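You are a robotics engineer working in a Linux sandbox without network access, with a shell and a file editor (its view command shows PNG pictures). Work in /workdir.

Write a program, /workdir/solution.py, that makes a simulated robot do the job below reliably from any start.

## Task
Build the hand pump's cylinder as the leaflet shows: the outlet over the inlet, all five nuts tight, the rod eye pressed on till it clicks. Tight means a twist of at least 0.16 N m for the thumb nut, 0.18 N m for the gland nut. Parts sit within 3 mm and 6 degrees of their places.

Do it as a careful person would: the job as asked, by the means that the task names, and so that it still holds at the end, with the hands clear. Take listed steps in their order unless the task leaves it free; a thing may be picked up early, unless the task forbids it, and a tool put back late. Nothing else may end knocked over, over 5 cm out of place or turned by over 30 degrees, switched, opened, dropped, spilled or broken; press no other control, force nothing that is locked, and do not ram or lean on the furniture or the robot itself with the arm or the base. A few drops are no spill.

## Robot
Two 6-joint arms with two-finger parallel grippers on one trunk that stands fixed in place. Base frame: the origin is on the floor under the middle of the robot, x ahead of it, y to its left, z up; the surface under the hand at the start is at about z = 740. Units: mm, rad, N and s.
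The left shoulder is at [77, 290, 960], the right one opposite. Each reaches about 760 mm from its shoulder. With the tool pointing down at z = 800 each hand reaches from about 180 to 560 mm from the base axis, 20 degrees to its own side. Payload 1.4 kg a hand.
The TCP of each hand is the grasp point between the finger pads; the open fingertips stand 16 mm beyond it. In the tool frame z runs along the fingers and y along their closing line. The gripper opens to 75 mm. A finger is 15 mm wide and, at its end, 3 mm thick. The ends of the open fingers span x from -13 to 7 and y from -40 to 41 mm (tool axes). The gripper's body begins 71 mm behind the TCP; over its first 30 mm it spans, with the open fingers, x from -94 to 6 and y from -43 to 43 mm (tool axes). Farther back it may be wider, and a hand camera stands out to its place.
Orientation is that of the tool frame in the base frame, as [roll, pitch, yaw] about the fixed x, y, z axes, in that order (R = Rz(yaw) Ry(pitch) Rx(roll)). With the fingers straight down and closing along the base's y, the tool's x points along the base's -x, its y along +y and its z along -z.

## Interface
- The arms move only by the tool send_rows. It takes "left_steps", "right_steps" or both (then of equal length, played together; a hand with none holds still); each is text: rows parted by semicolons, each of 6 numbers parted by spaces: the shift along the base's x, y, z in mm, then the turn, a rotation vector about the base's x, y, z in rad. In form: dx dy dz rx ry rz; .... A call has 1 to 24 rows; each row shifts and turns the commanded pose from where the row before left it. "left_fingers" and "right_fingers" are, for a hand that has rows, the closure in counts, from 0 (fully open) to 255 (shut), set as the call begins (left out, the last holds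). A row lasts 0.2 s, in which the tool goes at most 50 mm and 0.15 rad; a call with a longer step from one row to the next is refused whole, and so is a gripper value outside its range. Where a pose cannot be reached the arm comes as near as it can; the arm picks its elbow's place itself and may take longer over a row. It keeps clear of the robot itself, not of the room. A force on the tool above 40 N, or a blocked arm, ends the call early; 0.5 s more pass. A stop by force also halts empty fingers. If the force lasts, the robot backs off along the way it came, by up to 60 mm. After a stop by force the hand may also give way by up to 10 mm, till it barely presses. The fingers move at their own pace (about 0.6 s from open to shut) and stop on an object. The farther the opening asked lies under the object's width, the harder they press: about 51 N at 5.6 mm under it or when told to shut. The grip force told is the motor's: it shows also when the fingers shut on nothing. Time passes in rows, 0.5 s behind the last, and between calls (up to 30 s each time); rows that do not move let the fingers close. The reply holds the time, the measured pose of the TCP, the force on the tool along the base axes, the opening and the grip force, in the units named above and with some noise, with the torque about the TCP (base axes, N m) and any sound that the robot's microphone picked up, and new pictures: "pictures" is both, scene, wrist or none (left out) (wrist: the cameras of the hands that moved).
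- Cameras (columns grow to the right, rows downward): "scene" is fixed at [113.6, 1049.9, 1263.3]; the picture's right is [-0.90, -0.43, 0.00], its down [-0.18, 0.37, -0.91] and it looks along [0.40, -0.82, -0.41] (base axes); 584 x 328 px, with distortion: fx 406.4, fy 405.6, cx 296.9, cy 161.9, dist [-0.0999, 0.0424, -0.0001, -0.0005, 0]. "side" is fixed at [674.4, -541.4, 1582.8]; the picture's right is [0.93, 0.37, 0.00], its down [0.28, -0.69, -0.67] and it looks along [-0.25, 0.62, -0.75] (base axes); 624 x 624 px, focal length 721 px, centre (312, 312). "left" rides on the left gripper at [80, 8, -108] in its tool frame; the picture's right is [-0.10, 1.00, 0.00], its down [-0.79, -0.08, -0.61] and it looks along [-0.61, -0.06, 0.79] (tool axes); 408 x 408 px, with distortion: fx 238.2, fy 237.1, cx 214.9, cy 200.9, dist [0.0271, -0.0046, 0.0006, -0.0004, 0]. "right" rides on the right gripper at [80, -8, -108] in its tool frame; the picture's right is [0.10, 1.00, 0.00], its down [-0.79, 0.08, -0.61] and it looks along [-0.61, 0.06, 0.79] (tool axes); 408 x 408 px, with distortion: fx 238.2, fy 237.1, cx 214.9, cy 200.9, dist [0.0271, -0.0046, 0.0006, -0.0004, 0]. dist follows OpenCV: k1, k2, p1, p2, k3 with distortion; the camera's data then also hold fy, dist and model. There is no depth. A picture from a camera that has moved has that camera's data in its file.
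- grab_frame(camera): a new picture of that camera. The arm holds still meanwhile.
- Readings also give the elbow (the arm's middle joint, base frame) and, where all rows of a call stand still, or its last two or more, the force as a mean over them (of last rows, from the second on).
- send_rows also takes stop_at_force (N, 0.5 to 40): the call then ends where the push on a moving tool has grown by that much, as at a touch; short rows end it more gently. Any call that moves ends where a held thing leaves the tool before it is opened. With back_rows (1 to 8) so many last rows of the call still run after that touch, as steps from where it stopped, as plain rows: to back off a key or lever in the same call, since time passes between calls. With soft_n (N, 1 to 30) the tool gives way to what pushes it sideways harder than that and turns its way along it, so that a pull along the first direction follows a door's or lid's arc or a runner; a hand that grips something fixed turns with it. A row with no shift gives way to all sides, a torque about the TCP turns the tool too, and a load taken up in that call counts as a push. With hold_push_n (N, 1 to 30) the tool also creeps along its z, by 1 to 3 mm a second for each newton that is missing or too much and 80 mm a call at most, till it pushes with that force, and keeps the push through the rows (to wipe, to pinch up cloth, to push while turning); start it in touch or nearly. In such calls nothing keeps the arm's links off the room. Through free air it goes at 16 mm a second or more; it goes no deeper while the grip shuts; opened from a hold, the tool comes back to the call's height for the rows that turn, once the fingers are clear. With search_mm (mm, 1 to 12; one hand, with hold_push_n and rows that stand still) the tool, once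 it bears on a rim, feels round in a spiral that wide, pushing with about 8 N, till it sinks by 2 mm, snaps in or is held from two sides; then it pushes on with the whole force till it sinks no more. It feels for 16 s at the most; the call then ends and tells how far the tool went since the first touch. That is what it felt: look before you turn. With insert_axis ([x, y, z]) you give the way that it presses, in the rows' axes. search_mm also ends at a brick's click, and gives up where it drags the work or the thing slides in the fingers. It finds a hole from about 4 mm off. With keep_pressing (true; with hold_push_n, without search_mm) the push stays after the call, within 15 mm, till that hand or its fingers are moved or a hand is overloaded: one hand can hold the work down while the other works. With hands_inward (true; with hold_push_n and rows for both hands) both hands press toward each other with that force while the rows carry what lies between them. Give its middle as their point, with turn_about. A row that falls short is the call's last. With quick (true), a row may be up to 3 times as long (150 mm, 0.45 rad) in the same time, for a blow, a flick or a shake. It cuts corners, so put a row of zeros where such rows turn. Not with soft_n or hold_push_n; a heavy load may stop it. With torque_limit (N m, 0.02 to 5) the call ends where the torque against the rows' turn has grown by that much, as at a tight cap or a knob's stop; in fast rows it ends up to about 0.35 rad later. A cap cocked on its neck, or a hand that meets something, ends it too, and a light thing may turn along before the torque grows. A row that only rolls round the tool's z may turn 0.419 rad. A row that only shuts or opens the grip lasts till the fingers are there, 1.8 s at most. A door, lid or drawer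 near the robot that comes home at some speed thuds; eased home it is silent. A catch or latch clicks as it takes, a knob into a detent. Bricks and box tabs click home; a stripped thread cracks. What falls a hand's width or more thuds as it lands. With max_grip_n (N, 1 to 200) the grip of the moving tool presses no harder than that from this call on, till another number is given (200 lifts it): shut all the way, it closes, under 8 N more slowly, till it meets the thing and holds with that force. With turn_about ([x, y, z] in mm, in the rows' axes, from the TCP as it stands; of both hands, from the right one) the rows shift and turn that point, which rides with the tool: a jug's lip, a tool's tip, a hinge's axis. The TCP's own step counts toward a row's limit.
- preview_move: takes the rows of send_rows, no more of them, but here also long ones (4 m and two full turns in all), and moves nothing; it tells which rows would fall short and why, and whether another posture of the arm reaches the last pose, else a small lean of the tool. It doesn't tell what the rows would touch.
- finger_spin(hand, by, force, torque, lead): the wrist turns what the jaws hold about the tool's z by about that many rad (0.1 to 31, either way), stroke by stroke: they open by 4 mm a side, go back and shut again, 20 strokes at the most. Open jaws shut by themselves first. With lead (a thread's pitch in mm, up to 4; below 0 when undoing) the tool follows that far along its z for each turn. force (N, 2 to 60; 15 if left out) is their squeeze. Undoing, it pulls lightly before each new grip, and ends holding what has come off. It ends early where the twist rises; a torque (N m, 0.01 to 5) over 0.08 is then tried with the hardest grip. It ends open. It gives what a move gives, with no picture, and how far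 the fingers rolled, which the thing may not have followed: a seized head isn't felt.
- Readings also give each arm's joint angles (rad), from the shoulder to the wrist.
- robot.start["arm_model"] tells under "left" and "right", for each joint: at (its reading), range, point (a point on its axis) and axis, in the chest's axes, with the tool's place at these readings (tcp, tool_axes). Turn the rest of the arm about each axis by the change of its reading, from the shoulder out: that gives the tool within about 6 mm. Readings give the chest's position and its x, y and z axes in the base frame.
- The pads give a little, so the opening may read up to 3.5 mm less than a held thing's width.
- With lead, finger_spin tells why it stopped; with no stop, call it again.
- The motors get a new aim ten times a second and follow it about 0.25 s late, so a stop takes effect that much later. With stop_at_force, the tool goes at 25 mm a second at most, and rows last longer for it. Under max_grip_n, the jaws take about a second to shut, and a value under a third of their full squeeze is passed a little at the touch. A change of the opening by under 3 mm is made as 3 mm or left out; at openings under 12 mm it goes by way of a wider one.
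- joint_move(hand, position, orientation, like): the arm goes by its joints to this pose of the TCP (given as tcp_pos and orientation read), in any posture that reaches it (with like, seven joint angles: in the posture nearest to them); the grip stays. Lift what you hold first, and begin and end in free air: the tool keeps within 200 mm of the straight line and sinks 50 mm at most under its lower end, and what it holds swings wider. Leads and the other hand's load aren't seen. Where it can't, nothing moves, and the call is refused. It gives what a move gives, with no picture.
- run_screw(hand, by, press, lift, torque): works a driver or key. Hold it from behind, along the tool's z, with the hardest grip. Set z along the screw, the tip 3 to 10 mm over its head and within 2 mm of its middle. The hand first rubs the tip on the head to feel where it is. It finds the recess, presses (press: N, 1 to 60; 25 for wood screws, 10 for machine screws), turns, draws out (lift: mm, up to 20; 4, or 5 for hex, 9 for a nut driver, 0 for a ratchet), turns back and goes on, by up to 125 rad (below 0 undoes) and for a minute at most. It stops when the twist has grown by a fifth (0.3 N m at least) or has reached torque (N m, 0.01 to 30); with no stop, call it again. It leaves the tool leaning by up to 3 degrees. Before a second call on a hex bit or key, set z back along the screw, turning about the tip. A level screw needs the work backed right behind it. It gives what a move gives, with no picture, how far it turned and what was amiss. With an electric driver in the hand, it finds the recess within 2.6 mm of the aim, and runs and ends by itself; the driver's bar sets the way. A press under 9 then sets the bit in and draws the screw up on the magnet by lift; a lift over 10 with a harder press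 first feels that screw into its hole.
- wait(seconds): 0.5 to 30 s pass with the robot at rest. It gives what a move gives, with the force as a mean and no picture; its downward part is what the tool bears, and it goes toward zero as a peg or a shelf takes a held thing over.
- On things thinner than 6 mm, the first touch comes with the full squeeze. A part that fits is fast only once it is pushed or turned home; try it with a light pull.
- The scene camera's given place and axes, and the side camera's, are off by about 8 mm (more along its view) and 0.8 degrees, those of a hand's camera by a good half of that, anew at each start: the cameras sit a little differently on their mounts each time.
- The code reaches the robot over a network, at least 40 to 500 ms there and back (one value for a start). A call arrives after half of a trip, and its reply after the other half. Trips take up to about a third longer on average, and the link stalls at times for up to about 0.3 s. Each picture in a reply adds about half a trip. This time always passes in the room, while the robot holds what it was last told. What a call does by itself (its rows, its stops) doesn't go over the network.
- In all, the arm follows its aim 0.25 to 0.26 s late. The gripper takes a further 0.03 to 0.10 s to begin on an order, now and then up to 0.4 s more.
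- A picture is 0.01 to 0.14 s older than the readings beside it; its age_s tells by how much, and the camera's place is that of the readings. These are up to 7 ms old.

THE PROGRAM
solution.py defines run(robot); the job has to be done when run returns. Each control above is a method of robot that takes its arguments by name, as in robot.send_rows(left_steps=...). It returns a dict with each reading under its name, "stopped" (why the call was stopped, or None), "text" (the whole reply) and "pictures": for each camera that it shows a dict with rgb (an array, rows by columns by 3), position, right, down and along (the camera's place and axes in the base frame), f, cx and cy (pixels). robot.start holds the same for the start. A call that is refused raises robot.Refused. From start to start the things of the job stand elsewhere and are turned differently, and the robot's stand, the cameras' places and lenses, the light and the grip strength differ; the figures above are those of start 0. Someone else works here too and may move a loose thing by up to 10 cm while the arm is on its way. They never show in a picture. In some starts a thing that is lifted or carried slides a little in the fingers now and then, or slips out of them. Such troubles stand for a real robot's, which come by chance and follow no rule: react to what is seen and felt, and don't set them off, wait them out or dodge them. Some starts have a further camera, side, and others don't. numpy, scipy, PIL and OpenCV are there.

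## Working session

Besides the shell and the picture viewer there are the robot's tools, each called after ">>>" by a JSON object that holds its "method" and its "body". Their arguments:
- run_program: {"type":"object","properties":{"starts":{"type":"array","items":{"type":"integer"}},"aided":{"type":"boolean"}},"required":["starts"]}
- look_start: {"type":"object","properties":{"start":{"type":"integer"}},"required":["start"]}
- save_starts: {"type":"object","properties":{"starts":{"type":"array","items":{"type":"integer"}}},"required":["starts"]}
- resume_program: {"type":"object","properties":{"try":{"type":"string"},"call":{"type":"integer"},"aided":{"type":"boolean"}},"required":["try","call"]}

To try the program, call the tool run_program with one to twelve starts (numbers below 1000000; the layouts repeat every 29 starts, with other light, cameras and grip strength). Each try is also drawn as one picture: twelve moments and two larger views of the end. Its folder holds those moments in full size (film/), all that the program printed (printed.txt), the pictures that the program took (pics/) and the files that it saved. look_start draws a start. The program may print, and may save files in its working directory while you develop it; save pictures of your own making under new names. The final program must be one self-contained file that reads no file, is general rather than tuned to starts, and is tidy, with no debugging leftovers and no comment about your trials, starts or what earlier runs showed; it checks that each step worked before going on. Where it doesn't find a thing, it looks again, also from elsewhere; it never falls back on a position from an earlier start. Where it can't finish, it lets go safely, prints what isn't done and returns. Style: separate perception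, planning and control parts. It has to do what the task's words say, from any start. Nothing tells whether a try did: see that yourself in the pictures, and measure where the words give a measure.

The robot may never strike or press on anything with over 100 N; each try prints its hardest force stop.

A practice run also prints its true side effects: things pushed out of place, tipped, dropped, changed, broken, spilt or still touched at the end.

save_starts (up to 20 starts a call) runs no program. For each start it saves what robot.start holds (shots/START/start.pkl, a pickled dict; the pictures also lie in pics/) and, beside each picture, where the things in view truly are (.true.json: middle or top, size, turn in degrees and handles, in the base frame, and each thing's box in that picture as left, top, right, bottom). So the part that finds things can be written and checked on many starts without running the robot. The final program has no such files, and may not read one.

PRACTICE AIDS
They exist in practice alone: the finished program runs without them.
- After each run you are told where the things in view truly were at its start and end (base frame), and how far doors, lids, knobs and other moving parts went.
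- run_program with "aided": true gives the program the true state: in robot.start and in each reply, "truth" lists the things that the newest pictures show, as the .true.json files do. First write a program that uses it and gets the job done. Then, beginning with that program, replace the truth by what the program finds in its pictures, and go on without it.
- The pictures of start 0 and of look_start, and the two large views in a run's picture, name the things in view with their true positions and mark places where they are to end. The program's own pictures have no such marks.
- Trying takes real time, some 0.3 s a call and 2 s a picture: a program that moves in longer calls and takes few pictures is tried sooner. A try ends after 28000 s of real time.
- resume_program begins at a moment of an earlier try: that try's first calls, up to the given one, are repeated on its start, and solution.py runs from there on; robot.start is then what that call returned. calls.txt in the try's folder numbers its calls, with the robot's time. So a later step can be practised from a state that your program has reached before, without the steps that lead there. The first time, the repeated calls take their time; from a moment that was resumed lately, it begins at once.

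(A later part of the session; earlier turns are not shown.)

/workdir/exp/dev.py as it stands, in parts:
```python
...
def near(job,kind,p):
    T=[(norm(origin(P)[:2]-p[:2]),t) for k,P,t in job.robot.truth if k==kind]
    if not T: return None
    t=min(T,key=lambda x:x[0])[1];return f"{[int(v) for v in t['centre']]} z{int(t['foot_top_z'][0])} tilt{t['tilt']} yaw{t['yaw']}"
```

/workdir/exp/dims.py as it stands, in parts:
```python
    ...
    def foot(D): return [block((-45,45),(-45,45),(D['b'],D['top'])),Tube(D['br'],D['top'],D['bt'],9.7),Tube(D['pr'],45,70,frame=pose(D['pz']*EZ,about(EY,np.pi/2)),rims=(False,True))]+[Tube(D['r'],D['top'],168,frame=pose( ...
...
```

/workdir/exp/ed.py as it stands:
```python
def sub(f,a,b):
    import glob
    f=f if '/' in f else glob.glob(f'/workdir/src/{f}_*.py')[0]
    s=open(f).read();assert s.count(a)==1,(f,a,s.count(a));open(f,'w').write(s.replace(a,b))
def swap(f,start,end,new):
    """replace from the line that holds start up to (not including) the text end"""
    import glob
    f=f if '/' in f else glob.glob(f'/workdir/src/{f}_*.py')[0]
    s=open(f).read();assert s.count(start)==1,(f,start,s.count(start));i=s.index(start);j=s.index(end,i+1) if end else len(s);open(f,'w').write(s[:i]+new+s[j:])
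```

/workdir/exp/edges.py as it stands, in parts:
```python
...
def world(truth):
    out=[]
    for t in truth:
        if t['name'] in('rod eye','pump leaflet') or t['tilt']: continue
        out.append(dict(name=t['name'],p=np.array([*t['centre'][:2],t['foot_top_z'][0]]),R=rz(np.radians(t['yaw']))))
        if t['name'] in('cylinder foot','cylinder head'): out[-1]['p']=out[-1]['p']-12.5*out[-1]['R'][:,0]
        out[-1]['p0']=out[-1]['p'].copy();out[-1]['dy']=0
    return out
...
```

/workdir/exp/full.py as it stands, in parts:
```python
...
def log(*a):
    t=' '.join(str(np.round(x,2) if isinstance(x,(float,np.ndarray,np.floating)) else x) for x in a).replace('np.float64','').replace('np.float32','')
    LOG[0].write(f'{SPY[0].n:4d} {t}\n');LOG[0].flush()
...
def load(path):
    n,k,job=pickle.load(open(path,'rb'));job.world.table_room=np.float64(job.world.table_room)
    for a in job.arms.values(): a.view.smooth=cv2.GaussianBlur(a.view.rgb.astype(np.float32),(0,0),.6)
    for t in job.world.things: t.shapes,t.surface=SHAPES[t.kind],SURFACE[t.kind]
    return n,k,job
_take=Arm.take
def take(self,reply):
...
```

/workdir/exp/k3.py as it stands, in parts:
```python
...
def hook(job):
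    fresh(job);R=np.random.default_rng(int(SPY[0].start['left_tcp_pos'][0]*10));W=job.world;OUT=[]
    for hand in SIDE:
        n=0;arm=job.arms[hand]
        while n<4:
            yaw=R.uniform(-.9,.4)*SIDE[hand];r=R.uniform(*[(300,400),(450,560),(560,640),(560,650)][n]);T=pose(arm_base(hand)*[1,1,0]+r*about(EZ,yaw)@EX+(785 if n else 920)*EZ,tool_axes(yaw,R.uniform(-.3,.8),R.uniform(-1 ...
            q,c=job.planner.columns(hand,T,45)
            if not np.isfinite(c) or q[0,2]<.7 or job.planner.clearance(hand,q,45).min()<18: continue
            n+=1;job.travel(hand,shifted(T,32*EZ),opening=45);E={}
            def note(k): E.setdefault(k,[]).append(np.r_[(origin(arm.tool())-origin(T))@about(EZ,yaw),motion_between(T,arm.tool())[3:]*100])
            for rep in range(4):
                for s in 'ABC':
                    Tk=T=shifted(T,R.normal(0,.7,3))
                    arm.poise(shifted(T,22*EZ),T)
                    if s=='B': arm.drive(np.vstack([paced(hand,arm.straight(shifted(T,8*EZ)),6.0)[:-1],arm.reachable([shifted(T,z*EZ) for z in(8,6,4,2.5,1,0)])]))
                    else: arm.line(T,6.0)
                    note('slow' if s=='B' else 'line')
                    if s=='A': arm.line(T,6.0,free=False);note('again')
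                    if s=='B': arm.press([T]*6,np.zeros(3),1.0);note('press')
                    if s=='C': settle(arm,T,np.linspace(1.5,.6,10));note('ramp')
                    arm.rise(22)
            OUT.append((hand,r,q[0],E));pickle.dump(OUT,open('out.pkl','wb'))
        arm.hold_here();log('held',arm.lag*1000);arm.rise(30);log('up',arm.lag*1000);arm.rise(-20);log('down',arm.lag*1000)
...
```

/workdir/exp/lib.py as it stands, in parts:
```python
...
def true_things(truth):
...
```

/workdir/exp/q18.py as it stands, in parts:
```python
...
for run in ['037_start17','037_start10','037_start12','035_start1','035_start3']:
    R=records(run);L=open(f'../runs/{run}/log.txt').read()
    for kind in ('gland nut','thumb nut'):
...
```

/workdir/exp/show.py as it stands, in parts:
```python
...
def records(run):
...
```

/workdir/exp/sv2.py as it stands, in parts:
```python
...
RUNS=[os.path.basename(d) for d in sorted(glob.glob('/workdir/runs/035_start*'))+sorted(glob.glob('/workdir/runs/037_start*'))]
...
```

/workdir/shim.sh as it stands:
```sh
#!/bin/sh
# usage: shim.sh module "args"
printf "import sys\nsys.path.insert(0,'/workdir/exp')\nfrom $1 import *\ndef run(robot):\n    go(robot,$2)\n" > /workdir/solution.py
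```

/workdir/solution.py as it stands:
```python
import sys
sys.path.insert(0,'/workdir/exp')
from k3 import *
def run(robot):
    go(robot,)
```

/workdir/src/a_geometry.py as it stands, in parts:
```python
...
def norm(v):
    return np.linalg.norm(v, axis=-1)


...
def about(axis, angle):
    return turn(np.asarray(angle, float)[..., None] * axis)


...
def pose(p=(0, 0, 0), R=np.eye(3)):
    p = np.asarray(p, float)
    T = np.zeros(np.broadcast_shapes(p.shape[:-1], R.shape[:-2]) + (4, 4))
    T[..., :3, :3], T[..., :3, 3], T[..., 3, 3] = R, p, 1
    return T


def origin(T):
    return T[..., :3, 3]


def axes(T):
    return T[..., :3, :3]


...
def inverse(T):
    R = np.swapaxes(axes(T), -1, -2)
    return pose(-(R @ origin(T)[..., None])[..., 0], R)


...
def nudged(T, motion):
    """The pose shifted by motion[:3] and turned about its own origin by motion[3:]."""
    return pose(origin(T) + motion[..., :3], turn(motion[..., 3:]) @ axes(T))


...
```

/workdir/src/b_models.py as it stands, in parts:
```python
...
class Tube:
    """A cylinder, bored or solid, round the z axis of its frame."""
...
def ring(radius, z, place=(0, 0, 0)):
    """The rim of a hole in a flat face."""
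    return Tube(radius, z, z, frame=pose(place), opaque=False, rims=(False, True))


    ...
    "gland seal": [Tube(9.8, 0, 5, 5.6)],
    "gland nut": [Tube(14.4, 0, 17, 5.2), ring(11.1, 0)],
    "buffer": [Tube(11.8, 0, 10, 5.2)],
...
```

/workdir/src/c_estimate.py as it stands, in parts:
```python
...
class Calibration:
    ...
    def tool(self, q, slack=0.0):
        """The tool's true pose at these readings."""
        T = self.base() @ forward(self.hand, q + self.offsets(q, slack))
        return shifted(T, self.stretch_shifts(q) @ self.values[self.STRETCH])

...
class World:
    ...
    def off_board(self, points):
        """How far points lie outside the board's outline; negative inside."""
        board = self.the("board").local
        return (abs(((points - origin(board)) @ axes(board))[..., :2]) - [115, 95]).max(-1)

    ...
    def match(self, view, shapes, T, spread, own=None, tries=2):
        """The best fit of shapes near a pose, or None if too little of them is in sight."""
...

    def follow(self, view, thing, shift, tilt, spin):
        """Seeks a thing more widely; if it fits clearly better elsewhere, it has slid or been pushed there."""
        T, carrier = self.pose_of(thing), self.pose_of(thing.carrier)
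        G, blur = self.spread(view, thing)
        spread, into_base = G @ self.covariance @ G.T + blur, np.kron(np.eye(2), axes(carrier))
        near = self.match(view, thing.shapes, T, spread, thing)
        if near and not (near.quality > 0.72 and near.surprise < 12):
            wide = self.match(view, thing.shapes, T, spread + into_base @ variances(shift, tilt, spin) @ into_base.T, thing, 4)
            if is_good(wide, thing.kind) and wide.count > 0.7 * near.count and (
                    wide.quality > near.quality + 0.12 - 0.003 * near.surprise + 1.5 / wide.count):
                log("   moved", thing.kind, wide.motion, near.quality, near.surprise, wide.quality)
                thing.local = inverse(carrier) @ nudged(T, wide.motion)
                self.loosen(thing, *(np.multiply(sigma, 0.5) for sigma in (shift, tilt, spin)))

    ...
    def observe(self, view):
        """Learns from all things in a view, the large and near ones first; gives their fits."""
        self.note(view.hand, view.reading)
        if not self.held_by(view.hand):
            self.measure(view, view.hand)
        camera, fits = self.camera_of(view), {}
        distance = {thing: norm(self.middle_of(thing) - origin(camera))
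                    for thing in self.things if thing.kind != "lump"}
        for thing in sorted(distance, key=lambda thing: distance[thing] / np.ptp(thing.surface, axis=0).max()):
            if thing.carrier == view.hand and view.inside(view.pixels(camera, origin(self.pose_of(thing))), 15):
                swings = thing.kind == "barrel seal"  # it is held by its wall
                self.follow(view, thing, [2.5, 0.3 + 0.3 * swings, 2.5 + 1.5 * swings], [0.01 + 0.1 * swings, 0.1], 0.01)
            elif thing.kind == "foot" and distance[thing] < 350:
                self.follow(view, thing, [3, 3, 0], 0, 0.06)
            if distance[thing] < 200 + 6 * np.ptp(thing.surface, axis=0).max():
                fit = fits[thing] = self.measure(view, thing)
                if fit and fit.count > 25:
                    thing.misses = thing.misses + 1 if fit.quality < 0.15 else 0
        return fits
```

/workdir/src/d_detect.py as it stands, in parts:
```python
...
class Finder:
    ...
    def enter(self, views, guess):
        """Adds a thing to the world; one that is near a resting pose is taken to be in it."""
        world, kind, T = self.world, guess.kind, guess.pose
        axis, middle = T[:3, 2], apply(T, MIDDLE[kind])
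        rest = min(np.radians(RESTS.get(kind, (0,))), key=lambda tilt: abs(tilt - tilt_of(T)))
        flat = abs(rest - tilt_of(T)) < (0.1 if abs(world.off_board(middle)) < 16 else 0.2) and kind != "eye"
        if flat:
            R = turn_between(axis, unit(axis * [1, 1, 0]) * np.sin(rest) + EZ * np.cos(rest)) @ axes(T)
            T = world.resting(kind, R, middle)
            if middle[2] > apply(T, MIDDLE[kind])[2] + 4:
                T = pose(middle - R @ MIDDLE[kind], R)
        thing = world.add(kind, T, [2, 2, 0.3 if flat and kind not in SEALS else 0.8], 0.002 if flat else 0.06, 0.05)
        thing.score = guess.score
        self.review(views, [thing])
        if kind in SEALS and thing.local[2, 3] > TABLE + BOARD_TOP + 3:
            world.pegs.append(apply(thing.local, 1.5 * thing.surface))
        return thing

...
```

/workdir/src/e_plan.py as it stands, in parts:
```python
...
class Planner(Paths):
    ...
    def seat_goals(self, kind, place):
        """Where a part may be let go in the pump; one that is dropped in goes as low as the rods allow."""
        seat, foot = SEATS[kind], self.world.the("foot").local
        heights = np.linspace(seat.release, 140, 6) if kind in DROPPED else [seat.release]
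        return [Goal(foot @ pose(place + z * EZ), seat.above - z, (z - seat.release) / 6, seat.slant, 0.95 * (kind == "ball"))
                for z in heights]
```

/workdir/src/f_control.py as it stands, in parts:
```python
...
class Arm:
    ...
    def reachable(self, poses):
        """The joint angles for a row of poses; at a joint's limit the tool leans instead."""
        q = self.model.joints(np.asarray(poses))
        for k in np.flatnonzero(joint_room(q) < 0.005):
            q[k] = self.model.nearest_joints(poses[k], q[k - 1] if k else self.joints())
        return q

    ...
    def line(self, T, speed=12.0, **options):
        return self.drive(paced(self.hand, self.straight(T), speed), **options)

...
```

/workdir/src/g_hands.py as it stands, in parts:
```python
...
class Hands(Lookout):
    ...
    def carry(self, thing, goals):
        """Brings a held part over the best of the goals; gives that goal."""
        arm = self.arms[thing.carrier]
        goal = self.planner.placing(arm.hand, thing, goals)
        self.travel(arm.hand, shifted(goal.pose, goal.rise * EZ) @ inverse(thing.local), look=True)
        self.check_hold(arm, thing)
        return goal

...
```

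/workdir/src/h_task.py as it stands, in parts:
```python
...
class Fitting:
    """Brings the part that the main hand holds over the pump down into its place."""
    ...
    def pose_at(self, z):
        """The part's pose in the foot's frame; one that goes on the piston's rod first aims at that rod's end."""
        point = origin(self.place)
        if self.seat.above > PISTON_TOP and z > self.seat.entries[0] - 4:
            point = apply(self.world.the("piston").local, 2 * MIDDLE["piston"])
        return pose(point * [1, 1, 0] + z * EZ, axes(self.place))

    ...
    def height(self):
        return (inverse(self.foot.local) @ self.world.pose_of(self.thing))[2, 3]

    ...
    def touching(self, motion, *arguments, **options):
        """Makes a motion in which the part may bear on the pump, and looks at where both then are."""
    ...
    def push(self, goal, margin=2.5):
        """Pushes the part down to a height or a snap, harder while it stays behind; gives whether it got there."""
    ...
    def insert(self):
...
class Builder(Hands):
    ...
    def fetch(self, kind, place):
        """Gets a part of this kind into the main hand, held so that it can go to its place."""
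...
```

```bash
cd /workdir/exp; sed -n 46,82p ../src/b_models.py; cat > q19.py <<'EOF'
from sv2 import *
import re
for run in RUNS:
    R=records(run);L=open(f'../runs/{run}/log.txt').read();N=[r[0] for r in R]
    for n,rest in re.findall(r'(\d+) +moved foot (.*)',L):
        i=N.index(int(n));g=lambda r:([P for k,P,t in true_things(r[6]) if k=='foot']+[pose()*np.nan])[0];a,b=g(R[i-1]),g(R[i]);f=[x[3] for x in R[i][5] if x[0]=='foot'][0];h=[x[3] for x in R[i][5] if x[0]=='head']
        print(run,n,rest[:80],'| true',(origin(b)-origin(a))[:2].round(1),round(np.arctan2(b[1,0],b[0,0])-np.arctan2(a[1,0],a[0,0]),2),'count',f and f[1],h and h[0] and np.round(h[0],2))
EOF
python q19.py | sed 's/  */ /g' | cut -c1-170 | tail -50
```

```text
                angle = np.arctan2(eye[1], eye[0]) + sign * np.arccos(self.radius / norm(eye[:2]))
                foot = self.radius * np.array([np.cos(angle), np.sin(angle), 0])
                pieces.append(along_segment(foot + self.low * EZ, foot + self.high * EZ, step))
        points, directions = joined(pieces)
        return apply(self.frame, points), directions @ axes(self.frame).T

    def hides(self, points, eye, grow):
        """Which points this shape, grown by some mm, hides from the eye."""
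        if not self.opaque or self.bore > 15 or self.high == self.low:
            return np.zeros(len(points), bool)
        p = apply(self.into, points)
        d = apply(self.into, eye) - p + 1e-9
        a = (d[:, :2] ** 2).sum(1)
        b = (p[:, :2] * d[:, :2]).sum(1) / a
        spread = b * b - ((p[:, :2] ** 2).sum(1) - (self.radius + grow) ** 2) / a
        half = np.sqrt(np.maximum(spread, 0))
        ends = (np.array([[self.low - grow], [self.high + grow]]) - p[:, 2]) / d[:, 2]
        enter = np.maximum(np.maximum(-b - half, ends.min(0)), 0)
        return (spread > 0) & (enter < np.minimum(np.minimum(half - b, ends.max(0)), 1))

    def distance(self, points):
        p = apply(self.into, points)
        r = norm(p[:, :2])
        across = np.maximum(r - self.radius, self.bore - r) if self.bore > 15 else r - self.radius
        d = np.stack([across, np.maximum(self.low - p[:, 2], p[:, 2] - self.high)], -1)
        return norm(np.maximum(d, 0)) + np.minimum(d.max(-1), 0)

    def surface(self, step):
        count = max(6, int(2 * np.pi * self.radius / step))
        angle, z = np.meshgrid(np.arange(count) * 2 * np.pi / count,
                               np.linspace(self.low, self.high, 2 + int((self.high - self.low) / step)))
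        points = np.stack([self.radius * np.cos(angle), self.radius * np.sin(angle), z], -1)
        return apply(self.frame, points.reshape(-1, 3))


class Ball:
    opaque = True
035_start4 727 [-3.21 -1.88 -1.03 -0. 0. 0. ] 0.41 10.43 0.52 | true [0. 0.] 0.0 count 249 [ 0.76 223. 1.56]
035_start4 735 [-4.52 -5.93 -0.27 0. 0. 0.05] 0.28 19.24 0.53 | true [0. 0.] 0.0 count 252 [ 0.78 220. 1.78]
035_start4 743 [-2.72 -2.23 0.08 0. 0. 0.01] 0.39 8.66 0.55 | true [0. 0.] 0.0 count 240 [ 0.77 213. 5.95]
035_start4 755 [-2.42 -2.92 0.8 0. 0. 0.05] 0.42 14.75 0.52 | true [0. 0.] 0.0 count 250 [ 0.75 222. 3.86]
035_start4 791 [-3.55 -3.16 0.05 -0. -0.01 0.05] 0.39 3.73 0.54 | true [0. 0.] 0.0 count 255 [ 0.74 217. 6.31]
035_start4 819 [-2.61 -2.61 -0.97 0. 0. 0. ] 0.49 33.84 0.52 | true [0. 0.] 0.0 count 251 [ 0.75 218. 10.24]
035_start5 244 [-6.94 -3.94 0.22 -0. -0. -0.01] 0.49 5.96 0.74 | true [0. 0.] 0.0 count 61 []
035_start5 261 [ 6.9 4.43 1.01 -0.01 -0. 0.02] 0.4 3.09 0.92 | true [0. 0.] 0.0 count 98 []
035_start5 570 [ 0.8 -0.74 0.57 0. 0. -0.02] 0.46 3.01 0.71 | true [0. 0.] 0.0 count 33 [ 0.76 205. 2.04]
035_start5 594 [ 2.4 -4.74 1.04 0. -0. -0.12] 0.55 1.51 0.76 | true [0. 0.] 0.0 count 68 [ 0.77 211. 1.82]
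035_start5 764 [ 1.37 -4.29 0.21 0. 0. -0.1 ] 0.42 2.92 0.65 | true [0. 0.] 0.0 count 44 [ 0.76 182. 1.14]
035_start6 408 [-2.71 -5.14 -1.66 -0. 0.01 -0. ] 0.49 10.34 0.6 | true [0. 0.] 0.0 count 139 None
035_start6 604 [ 1.88 2.02 -0.45 -0. 0. -0.01] 0.35 4.25 0.53 | true [0. 0.] 0.0 count 130 [ 0.69 259. 13.16]
035_start6 649 [-3.72 3.39 1.46 0. -0. 0. ] 0.45 21.11 0.66 | true [0. 0.] 0.0 count 215 [ 0.79 158. 13.27]
035_start6 697 [ 4.48 2.37 1.89 0. -0.01 0. ] 0.37 9.43 0.63 | true [0. 0.] 0.0 count 218 [ 0.75 165. 12.41]
035_start6 775 [ 4.17 1.94 0.75 -0. -0. 0. ] 0.35 15.94 0.65 | true [0. 0.] 0.0 count 215 [ 0.79 158. 11.29]
035_start6 815 [-4.57 1.02 -2.22 0. 0.01 0. ] 0.32 5.65 0.59 | true [0. 0.] 0.0 count 323 [ 0.73 150. 1.56]
035_start6 831 [-3.49 2.37 1.68 0. -0. -0.01] 0.46 17.34 0.63 | true [0. 0.] 0.0 count 216 [ 0.74 171. 14.51]
035_start6 1182 [ 6.33 -2.29 0.76 0. -0. -0.04] 0.38 2.61 0.53 | true [0. 0.] 0.0 count 136 [ 0.78 133. 46.33]
037_start10 764 [-4.62 0.54 0.05 -0. -0. 0.04] 0.3 0.16 0.64 | true [0. 0.] 0.0 count None [ 0.75 208. 3.31]
037_start10 800 [-5.37 0.5 0.03 0. 0. 0.05] 0.34 0.15 0.53 | true [0. 0.] 0.0 count None [ 0.74 206. 6.96]
037_start12 36 [-0.65 -3.14 0.38 0. -0. 0.01] 0.58 1.38 0.84 | true [0. 0.] 0.0 count 63 None
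037_start12 91 [ 23.36 -16.5 -1.18 0. -0.01 -0.44] 0.45 17.19 0.76 | true [-102.4 -60.9] -0.45 count 449 [ 0.83 161. 0.61]
037_start12 270 [-1.75 -1. -0.91 0. 0. -0. ] 0.55 13.53 0.69 | true [0. 0.] 0.0 count 185 None
037_start12 289 [ 2.97 1.33 1.32 0. -0.01 0. ] 0.7 25.78 0.75 | true [0. 0.] 0.0 count 460 [ 0.71 158. 16.89]
037_start12 427 [ 2.22 -0.57 1.21 -0. -0. -0. ] 0.56 7.95 0.69 | true [0. 0.] 0.0 count 236 [ 0.82 204. 6. ]
037_start12 707 [ 3.95 1.18 1.46 0. -0. -0. ] 0.45 11.0 0.56 | true [0. 0.] 0.0 count 209 [ 0.8 159. 10.51]
037_start12 763 [ 4.32 0.85 -0.19 -0. -0. -0. ] 0.45 10.22 0.61 | true [0. 0.] 0.0 count 206 [ 0.77 160. 4.34]
037_start12 813 [ 0.34 4.6 -0.53 -0. 0.01 -0.02] 0.51 17.3 0.69 | true [0. 0.] 0.0 count 176 [ 0.72 164. 5.73]
037_start12 1118 [ 6.78 2.03 0.4 -0. 0. 0.03] 0.38 6.62 0.55 | true [0. 0.] 0.0 count 69 [ 0.64 162. 13.04]
037_start12 1150 [ 2.3 -2.87 -0.53 0. -0.01 -0.01] 0.53 17.17 0.66 | true [0. 0.] 0.0 count 83 None
037_start14 58 [ 7.17 0.32 2.8 0.01 -0.01 0.01] 0.56 7.95 0.75 | true [0. 0.] 0.0 count 143 None
037_start16 521 [-6.9 -1.23 -0.34 0. -0. -0.09] 0.27 0.53 0.45 | true [0. 0.] 0.0 count None [ 0.68 189. 10.55]
037_start16 529 [-8.04 -3.5 -0.56 0. -0. -0.03] 0.29 0.09 0.61 | true [0. 0.] 0.0 count None [ 0.66 188. 7.48]
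037_start16 595 [4.67 5.38 0.04 0. 0. 0.13] 0.38 2.44 0.58 | true [0. 1.] 0.0 count 55 [ 0.17 200. 2.5 ]
037_start17 695 [ 2.76 1.33 1.88 -0. -0.01 0.01] 0.72 31.77 0.81 | true [0. 0.] 0.0 count 251 [ 0.79 305. 2.01]
037_start17 1149 [-2.31 1.55 -3.22 0.01 0.01 0. ] 0.59 15.94 0.72 | true [0. 0.] 0.0 count 244 [ 0.83 245. 3.07]
037_start17 1391 [ 1.21 -1.13 2.16 -0.01 -0.01 -0.02] 0.65 12.65 0.75 | true [0. 0.] 0.0 count 170 [ 0.8 191. 15.14]
037_start18 714 [-0.39 -5.6 -0.09 -0.01 -0. 0.01] 0.4 7.26 0.52 | true [0. 0.] 0.0 count 259 None
037_start19 255 [ 8.87 -1.59 3.36 0.01 0. -0.01] 0.34 23.46 0.76 | true [nan nan] nan count 291 []
037_start19 269 [-6.36 0.75 -3.27 -0.02 -0. 0. ] 0.64 34.93 0.67 | true [0. 0.] 0.0 count 485 []
037_start19 396 [13.87 -4.9 0.56 0. -0. -0.02] 0.14 0.74 0.39 | true [0. 0.] 0.0 count 236 []
037_start19 397 [-14.65 6.89 1.47 0. 0. 0.02] 0.24 2.71 0.67 | true [0. 0.] 0.0 count 259 []
037_start19 435 [12.54 -5.43 1.78 0.01 -0.01 -0.03] 0.26 16.51 0.4 | true [nan nan] nan count 267 []
037_start19 437 [-11.68 3.13 -1.28 -0.01 0.01 0.01] 0.39 15.06 0.79 | true [0. 0.] 0.0 count 418 []
037_start19 467 [13.37 -5.6 1.65 0.01 -0.01 -0.03] 0.27 19.65 0.39 | true [nan nan] nan count 260 []
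037_start19 468 [-11.49 4.48 -2.26 -0.01 0.01 -0.06] 0.26 8.93 0.47 | true [0. 0.] 0.0 count 259 []
037_start19 497 [ 3.62 -9.04 0.55 -0. -0.01 -0.02] 0.37 17.87 0.75 | true [0. 0.] 0.0 count 390 []
037_start19 504 [14.57 -1.34 0.92 -0.01 0.01 -0. ] 0.4 17.91 0.71 | true [nan nan] nan count 265 []
037_start19 514 [-10.79 6.59 -2.7 0.01 0.01 0.01] 0.14 11.48 0.74 | true [nan nan] nan count 405 []
```

```bash
cd /workdir/exp; cat > q20.py <<'EOF'
import re,sys,glob
kind=sys.argv[1]
for f in sorted(glob.glob(f'/workdir/runs/{sys.argv[2]}_start*/log.txt')):
    L=open(f).read()
    for part in re.split(r'=====',L):
        if f"fit ('{kind}'" in part[:30]:
            o=[]
            for l in part.split('\n'):
                m=re.match(r' *\d+ +(line|press|drive) \[ *(\S+) +(\S+) +(\S+?) *\] \[ *(\S+) +(\S+?) *\]',l)
                if m: o.append({'line':'L','press':'p','drive':'W'}[m[1]]+f'{float(m[4]):.0f}')
                elif ' rod ' in l: o.append('|')
                elif ' miss ' in l and o: o.append('.')
                elif '!!' in l: o.append('!'+l.split('!!')[1][4:30])
            print(f.split('/')[-2][:3]+'_'+f.split('/')[-2][9:],' '.join(o).replace('. .','..').replace('. .','..')[:int(sys.argv[3])])
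EOF
python q20.py head '03[57]' 330
```

```text
035_2 L202 p202 W202 W202 .. L202 p202 W197 ... L159 p155 p150 p149 p149 p149 p148 W149 p145 p140 p137
035_4 L195 . L158 p152 p150 p150 p150 p150 W143 p139
035_5 ! head cannot be reached as ..... ! head cannot be reached as ..... ! head cannot be reached as ..... ! head cannot be reached as ..... L202 p202 W203 W202 . L202 p202 W202 W202 . L198 . L160 p157 p151 p144 p138
035_6 L203 p202 W202 W196 ... L158 p152 p146 p139
037_10 | ... L197 . L158 p153 p149 p149 p149 p149 W149 p149 p149 p149 p149 W149 p149 p149 p149 p149 W149 p149 p149 p149 p149 W149 p149 p149 p149 p149 W149 p149 p149 p149 p149 W149 p149 p149 p149 p149 W142 p139
037_12 ! head is not where it was.. | ... L202 p202 W195 .. L163 p163 W163 W157 p151 p146 p139
037_15 | .. L198 . L168 p168 W167 W167 . L170 p166 W166 W166 ... L164 p164 W164 W164 .. L164 p164 W164 W164 . L164 p164 W164 W164 ... L164 p164 W164 W164 ! head does not go on. ! head is to be looked for  !head was found. ! foot is not where it was. ! foot is not where it was.
037_16 | . L194 ... L159 p153 p150 p150 p150 p150 W144 p139
037_17 | .... L195 . L160 p157 p152 p149 p149 p149 p149 W150 p149 p149 p149 p149 W150 p149 p138
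037_18 | ... L195 .. L158 p154 p150 p143 p138
```

```bash
cd /workdir/exp; cat tt.py; grep -A75 "fit ('head'" ../runs/037_start10/log.txt | grep -E "drive|line" | cut -c1-120; grep -n "fit ('head'" ../runs/037_start1[067]/log.txt ../runs/035_start[24]/log.txt
```

```text
"""tt.py run from to step kinds.. : truth in the foot's frame"""
from show import *
run,a,b,st=sys.argv[1],int(sys.argv[2]),int(sys.argv[3]),int(sys.argv[4]);F=None;last=None;n=0
for r in records(run):
    T=true_things(r[6]);F=next((P for k,P,t in T if k=='foot'),F)
    if not a<=r[0]<=b: continue
    s=' | '.join(f"{k[:7]} {origin(inverse(F)@P).round().astype(int)} t{t['tilt']}".replace('  ',' ') for kind in sys.argv[5:] for k,P,t in T if k==kind.replace('_',' ') and norm(origin(inverse(F)@P)[:2])<90)
    if s!=last:
        if n%st==0: print(r[0],s)
        n+=1
    last=s
 298      line [ -0.45  -0.18 196.99] [-0.1  0.3] [2.0, -1.8, 0.0] 20.0 
 302      line [ -0.32  -0.   158.43] [0.1 0.2] [-0.2, 0.2, -1.7] 20.0 
 308      drive [ -0.45   0.29 149.06] [-0.2 -0.1] [-2.5, 0.3, 1.1] 20.0 
 313      drive [  0.09   0.02 149.09] [ 0.2 -0.1] [-2.9, -0.8, 2.1] 20.0 
 318      drive [ -0.25   0.34 149.  ] [0.4 0. ] [2.6, -1.2, 1.7] 20.0 
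 323      drive [  0.2    0.86 149.  ] [ 0.3 -0.4] [1.9, -2.8, 1.5] 20.0 
 328      drive [ -0.75   0.47 148.89] [0.4 0.1] [-1.2, 1.2, 1.5] 20.0 
 333      drive [ -0.51   1.02 148.94] [ 0.3 -0.3] [2.3, -1.8, 0.5] 20.0 
../runs/037_start10/log.txt:187: 280 ===== 5 fit ('head',) 899.7
../runs/037_start16/log.txt:192: 293 ===== 5 fit ('head',) 769.4
../runs/037_start17/log.txt:249: 467 ===== 5 fit ('head',) 1390.8
../runs/035_start2/log.txt:215: 364 ===== 5 fit ('head',) 1136.0
../runs/035_start4/log.txt:182: 270 ===== 5 fit ('head',) 691.3
```

```bash
cd /workdir/exp; cat > q21.py <<'EOF'
from show import *
for run in sys.argv[1:]:
    F=None;last=None;print(run)
    for r in records(run):
        T=true_things(r[6]);F=next((P for k,P,t in T if k=='foot'),F);H=[(P,t) for k,P,t in T if k=='head']
        E={x[0]:x for x in r[5]}
        if H and F is not None and 'head' in E and E['head'][2]=='left':
            X=inverse(F)@H[0][0];Y=inverse(E['foot'][1])@E['head'][1]
            if 139<X[2,3]<166 and (last is None or norm(origin(X)-last)>.3): print(' ',r[0],origin(X).round(1),round(np.degrees(np.arctan2(X[1,0],X[0,0])),1),H[0][1]['tilt'],'est',origin(Y).round(1),round(np.degrees(np.arctan2(Y[1,0],Y[0,0])),1));last=origin(X)
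EOF
python q21.py 037_start10 037_start17 037_start15 | sed 's/  */ /g'
```

```text
037_start10
 301 [ 0.4 -1.1 164. ] 1.0 0 est [ 0.1 -0.3 165.2] 0.3
 302 [ 0.4 -1.1 158. ] 1.0 0 est [ -0.3 -0. 158.4] -0.0
 303 [ 0.4 -0.9 153. ] 0.0 0 est [ -0.3 0.1 153.5] -0.1
 304 [ 0.4 -0.9 149. ] 0.0 0 est [ -0. 0. 149.4] -0.0
 313 [ 0.4 -0.9 148. ] 0.0 0 est [ 0.1 0. 149.1] -0.0
 317 [ 0.4 -0.9 147. ] 0.0 1 est [ -0.3 0.3 148.8] 0.0
 318 [ 0.4 -0.9 148. ] 0.0 1 est [ -0.2 0.3 149. ] 0.1
 322 [ 0.4 -1.1 147. ] 1.0 1 est [ -0.2 0.1 148.5] 0.1
 323 [ 0.4 -1.1 148. ] 1.0 1 est [ 0.2 0.9 149. ] -0.0
 327 [ 0.4 -1.1 147. ] 1.0 1 est [ -0.2 0.4 148.7] 0.1
 328 [ -0.5 -1.5 148. ] 1.0 1 est [ -0.7 0.5 148.9] -0.1
 331 [ -0.5 -1.5 147. ] 1.0 1 est [ -1. 0.1 148.7] -0.1
 333 [ 0. -0.2 148. ] 1.0 1 est [ -0.5 1. 148.9] 0.3
 338 [ 0.4 -0.9 141. ] -0.0 0 est [ -0.4 0.4 142.2] -0.2
037_start17
 491 [ 0. -0.2 164. ] 1.0 0 est [ 0.4 0.5 164.8] 0.4
 492 [ -0.9 -1.1 159. ] -0.0 0 est [ 0.2 0.2 159.5] -0.2
 493 [ 0. 0. 156.] -0.0 1 est [ 0. 0.5 157. ] -0.1
 494 [ -0.9 -1.1 151. ] -0.0 0 est [ -0.2 -0.2 151.5] -0.1
 495 [ -1. -0.1 149. ] -0.0 0 est [ 0.3 -0.2 149.4] 0.0
 502 [ -1. -0.3 148. ] 1.0 0 est [ 0.2 -0. 149. ] 0.5
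 504 [ -1. -0.3 149. ] 1.0 1 est [ 0.2 -0.2 149.6] 0.3
 505 [ -1. -0.3 148. ] 1.0 1 est [ 0.3 0.3 148.7] 0.4
037_start15
 424 [ 0.6 -0.8 164. ] 0.0 1 est [ -0.3 -0.5 166.1] -0.0
 425 [ -0.1 -1.4 165. ] 0.0 0 est [ -0. -0.8 166. ] 0.3
 436 [ 0.5 -2.2 163. ] 0.0 0 est [ 0.3 -1.6 163.7] 0.2
 438 [ 1.3 -1.3 163. ] -1.0 0 est [ 0.5 -1.2 163.8] -0.2
 439 [ 1.3 -1.5 162. ] 0.0 0 est [ 1. -0.3 163.7] 0.1
 442 [ -0.1 -1.4 163. ] 0.0 1 est [ -0.2 -1.1 164.3] 0.2
 445 [ 0.8 0.6 163. ] 0.0 1 est [ 0. 0.7 164.9] 0.1
 446 [ 0.8 0.6 162. ] 0.0 0 est [ -0.1 1. 163.6] -0.1
 447 [ 0. 0. 162.] 0.0 1 est [ -0.4 1.1 163.7] -0.2
 449 [ 0.1 1.4 162. ] 0.0 1 est [ -0.3 1.7 163.6] 0.0
 452 [ 0.4 -3.6 163. ] 0.0 0 est [ 0.2 -2.7 164.1] -0.1
 455 [ 0.5 -2. 163. ] -1.0 0 est [ 0.2 -1.4 163.7] -0.2
 456 [ 0.6 -0.5 162. ] -1.0 1 est [ -0.4 -0.2 163.7] -0.2
 465 [ -0.5 2.2 164. ] 0.0 0 est [ -0.5 2.7 165.6] 0.2
 466 [ 0.2 2.8 163. ] 0.0 0 est [ -0.5 2.7 164.3] 0.1
 468 [ 0. 0. 162.] 0.0 0 est [ -0.3 0.3 163.8] -0.0
 469 [ 0.6 -0.8 162. ] 0.0 0 est [ 0.5 -0.1 163.5] 0.0
```

```bash
cd /workdir/exp; cat > /tmp/e4.py <<'EOF'
from ed import *
sub('/workdir/exp/full.py','''    return n,k,job
''','''    W=job.world
    if len(W.arms['left'].values)==37:
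        C=W.covariance
        for at in (74,37): C=np.insert(np.insert(C,at,0,0),at,0,1);C[at,at]=64
        W.covariance=C;adrift=set()
        for i,(h,a) in enumerate(W.arms.items()): a.values=np.r_[a.values,0];a.slots=slice(38*i,38*i+38);job.arms[h].adrift=adrift
        for t in W.things: t.slots=slice(t.slots.start+2,t.slots.stop+2)
    return n,k,job
''')
sub('b','[Tube(14.4, 0, 17, 5.2), ring(11.1, 0)]','[Tube(14.4, 0, 17), ring(5.2, 17), ring(11.1, 0)]')
sub('d','if kind in SEALS and thing.local[2, 3] > TABLE + BOARD_TOP + 3:','if kind in SEALS and world.off_board(middle) < 0:')
sub('c','def follow(self, view, thing, shift, tilt, spin):','def follow(self, view, thing, shift, tilt, spin, least=0):')
sub('c','if near and not (near.quality','if near and near.count > least and not (near.quality')
sub('c','[3, 3, 0], 0, 0.06)','[3, 3, 0], 0, 0.06, 100)')
EOF
PYTHONPATH=. python /tmp/e4.py; cat > k4.py <<'EOF'
"""head: which search frees it"""
from full import *
import full
def search(f,name,R):
    n=23;k=np.arange(float(n));a=R.uniform(0,7)+k;tilt=0;force=1.5
    if name=='shake':
        return f.touching(f.arm.press,[f.tool(f.height()-1.5)]*20,-3*EZ,2.0)
    if name=='old': r=np.r_[np.linspace(.5,2.4,n-1),0]
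    if name in('wide','wobble'): r=5*np.minimum(k/4,(n-1-k)/(n-5));force=3
    if name=='star': r=4*(k<n-1);a=R.uniform(0,7)+(k//2)*2.75;r=r*(k%2);force=3
    if name=='wobble': tilt=.005;r*=.6
    d=about(EZ,a)@EX;m=np.c_[r[:,None]*d,(r*np.sin(.7*k)/150)[:,None]*EZ+(tilt*r)[:,None]*(about(EZ,-.8*a)@EX)]
    T=f.foot.local@f.pose_at(f.height()-1.5)
    f.touching(f.arm.drive,f.arm.reachable(nudged(T,m)@inverse(f.thing.local)),free=False,force=force)
def hook(job):
    W=job.world;R=np.random.default_rng(3);th=job.fetch('head',np.zeros(3));g=job.carry(th,job.planner.seat_goals('head',np.zeros(3)));f=Fitting(job,th,inverse(W.the('foot').local)@g.pose)
    assert f.enter(PISTON_TOP-5);res={}
    f.push(176);P=f.place
    for i in range(9):
      off=np.r_[R.normal(0,.9,2),0];yaw=R.normal(0,.012)
      for name in ('old','wide','star','shake','wobble'):
        f.place=P;f.arm.line(f.tool(174),5.,free=False,look=True)
        if f.height()<168: f.touching(f.arm.press,[f.tool(174)]*6,3*EZ,1.)
        f.place=pose(origin(P)+2*off,about(EZ,yaw)@axes(P));f.touching(f.arm.line,f.tool(160),3.,free=False);f.place=pose(origin(P)+.6*off,about(EZ,.6*yaw)@axes(P));o=[]
        for level,below in ((160.5,149.6),(146.5,143)):
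            c=0
            while f.height()>level and c<6: search(f,name,R);c+=1
            o.append(c+(f.height()>level))
            if f.height()>level: o.append('-');break
            for force in (2,5,8):
                if f.height()>below+.6 and level>150: f.touching(f.arm.press,[f.tool(z) for z in np.linspace(f.height(),145,6)],-force*EZ,1.)
        res.setdefault(name,[]).append(f'{o[0]}{o[1]}');log('RES',name,o)
    for k in res: print(k,*res[k])
def go(robot,ck): full.go(robot,ck,hook=hook)
EOF
cd ..; ./shim.sh k4 "'/workdir/runs/037_start10/ck_280.pkl'"
```

```text
(no output)
```

>>> {"method": "resume_program", "body": {"try": "037_start10", "call": 280, "aided": true}}

```text
start 10: the program ran to its end; ended at 1999 s after 275 calls; force stops 0; side effects: pump head is still touched; picture: runs/040_start10/film.png
truly, at the start (base frame, mm): valve ball middle [547.0, -299.0, 749.0], turned -67.0 degrees; barrel seal middle [480.0, -292.0, 762.0], turned -10.0 degrees; clear barrel middle [575.0, 63.0, 797.0], turned 24.0 degrees; pump piston middle [549.0, 181.0, 821.0], turned 107.0 degrees; valve disc middle [466.0, -376.0, 762.0], turned -10.0 degrees; cylinder head middle [312.0, -57.0, 757.0], turned 148.0 degrees; gland seal middle [423.0, -266.0, 762.0], turned -10.0 degrees; rubber buffer middle [324.0, -162.0, 745.0], turned -14.0 degrees; thumb nut middle [421.0, 24.0, 747.0], turned 90.0 degrees; thumb nut middle [549.0, -48.0, 747.0], turned 179.0 degrees; thumb nut middle [281.0, -441.0, 747.0], turned 18.0 degrees; thumb nut middle [276.0, -339.0, 747.0], turned 146.0 degrees; gland nut middle [609.0, -195.0, 748.0], turned 140.0 degrees; rod eye middle [526.0, -433.0, 749.0], turned -9.0 degrees; parts board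 middle [410.0, -350.0, 752.0], turned -100.0 degrees; cylinder foot middle [472.0, -125.0, 824.0], turned -100.0 degrees
truly, at the end (base frame, mm): valve ball middle [348.0, 149.0, 772.0], turned -36.0 degrees; barrel seal middle [349.0, 148.0, 765.0], turned 83.0 degrees; clear barrel middle [348.0, 149.0, 825.0], turned 22.0 degrees; pump piston middle [347.0, 148.0, 865.0], turned 89.0 degrees; valve disc middle [347.0, 149.0, 802.0], turned 73.0 degrees; cylinder head middle [343.0, 137.0, 898.0], turned -112.0 degrees; gland seal middle [423.0, -266.0, 762.0], turned -11.0 degrees; rubber buffer middle [324.0, -162.0, 745.0], turned -14.0 degrees; thumb nut middle [429.0, 464.0, 747.0], turned 154.0 degrees; thumb nut middle [549.0, -48.0, 747.0], turned 179.0 degrees; thumb nut middle [281.0, -441.0, 747.0], turned 18.0 degrees; thumb nut middle [276.0, -339.0, 747.0], turned 146.0 degrees; gland nut middle [609.0, -195.0, 748.0], turned 140.0 degrees; rod eye middle [526.0, -433.0, 749.0], turned -9.0 degrees; cylinder foot middle [344.0, 137.0, 824.0], turned -112.0 degrees; parts board middle [410.0, -350.0, 752.0], turned -101.0 degrees
old 31 01 03 01 11 01 11 11 01
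wide 21 01 01 01 11 01 11 01 01
star 7- 01 03 11 11 01 11 15 11
shake 7- 07 07 17 7- 07 01 47 61
wobble 31 01 01 01 01 01 11 11 11
 t=1998.5 pics=267 real=3177 cpu=86 mem=202
```

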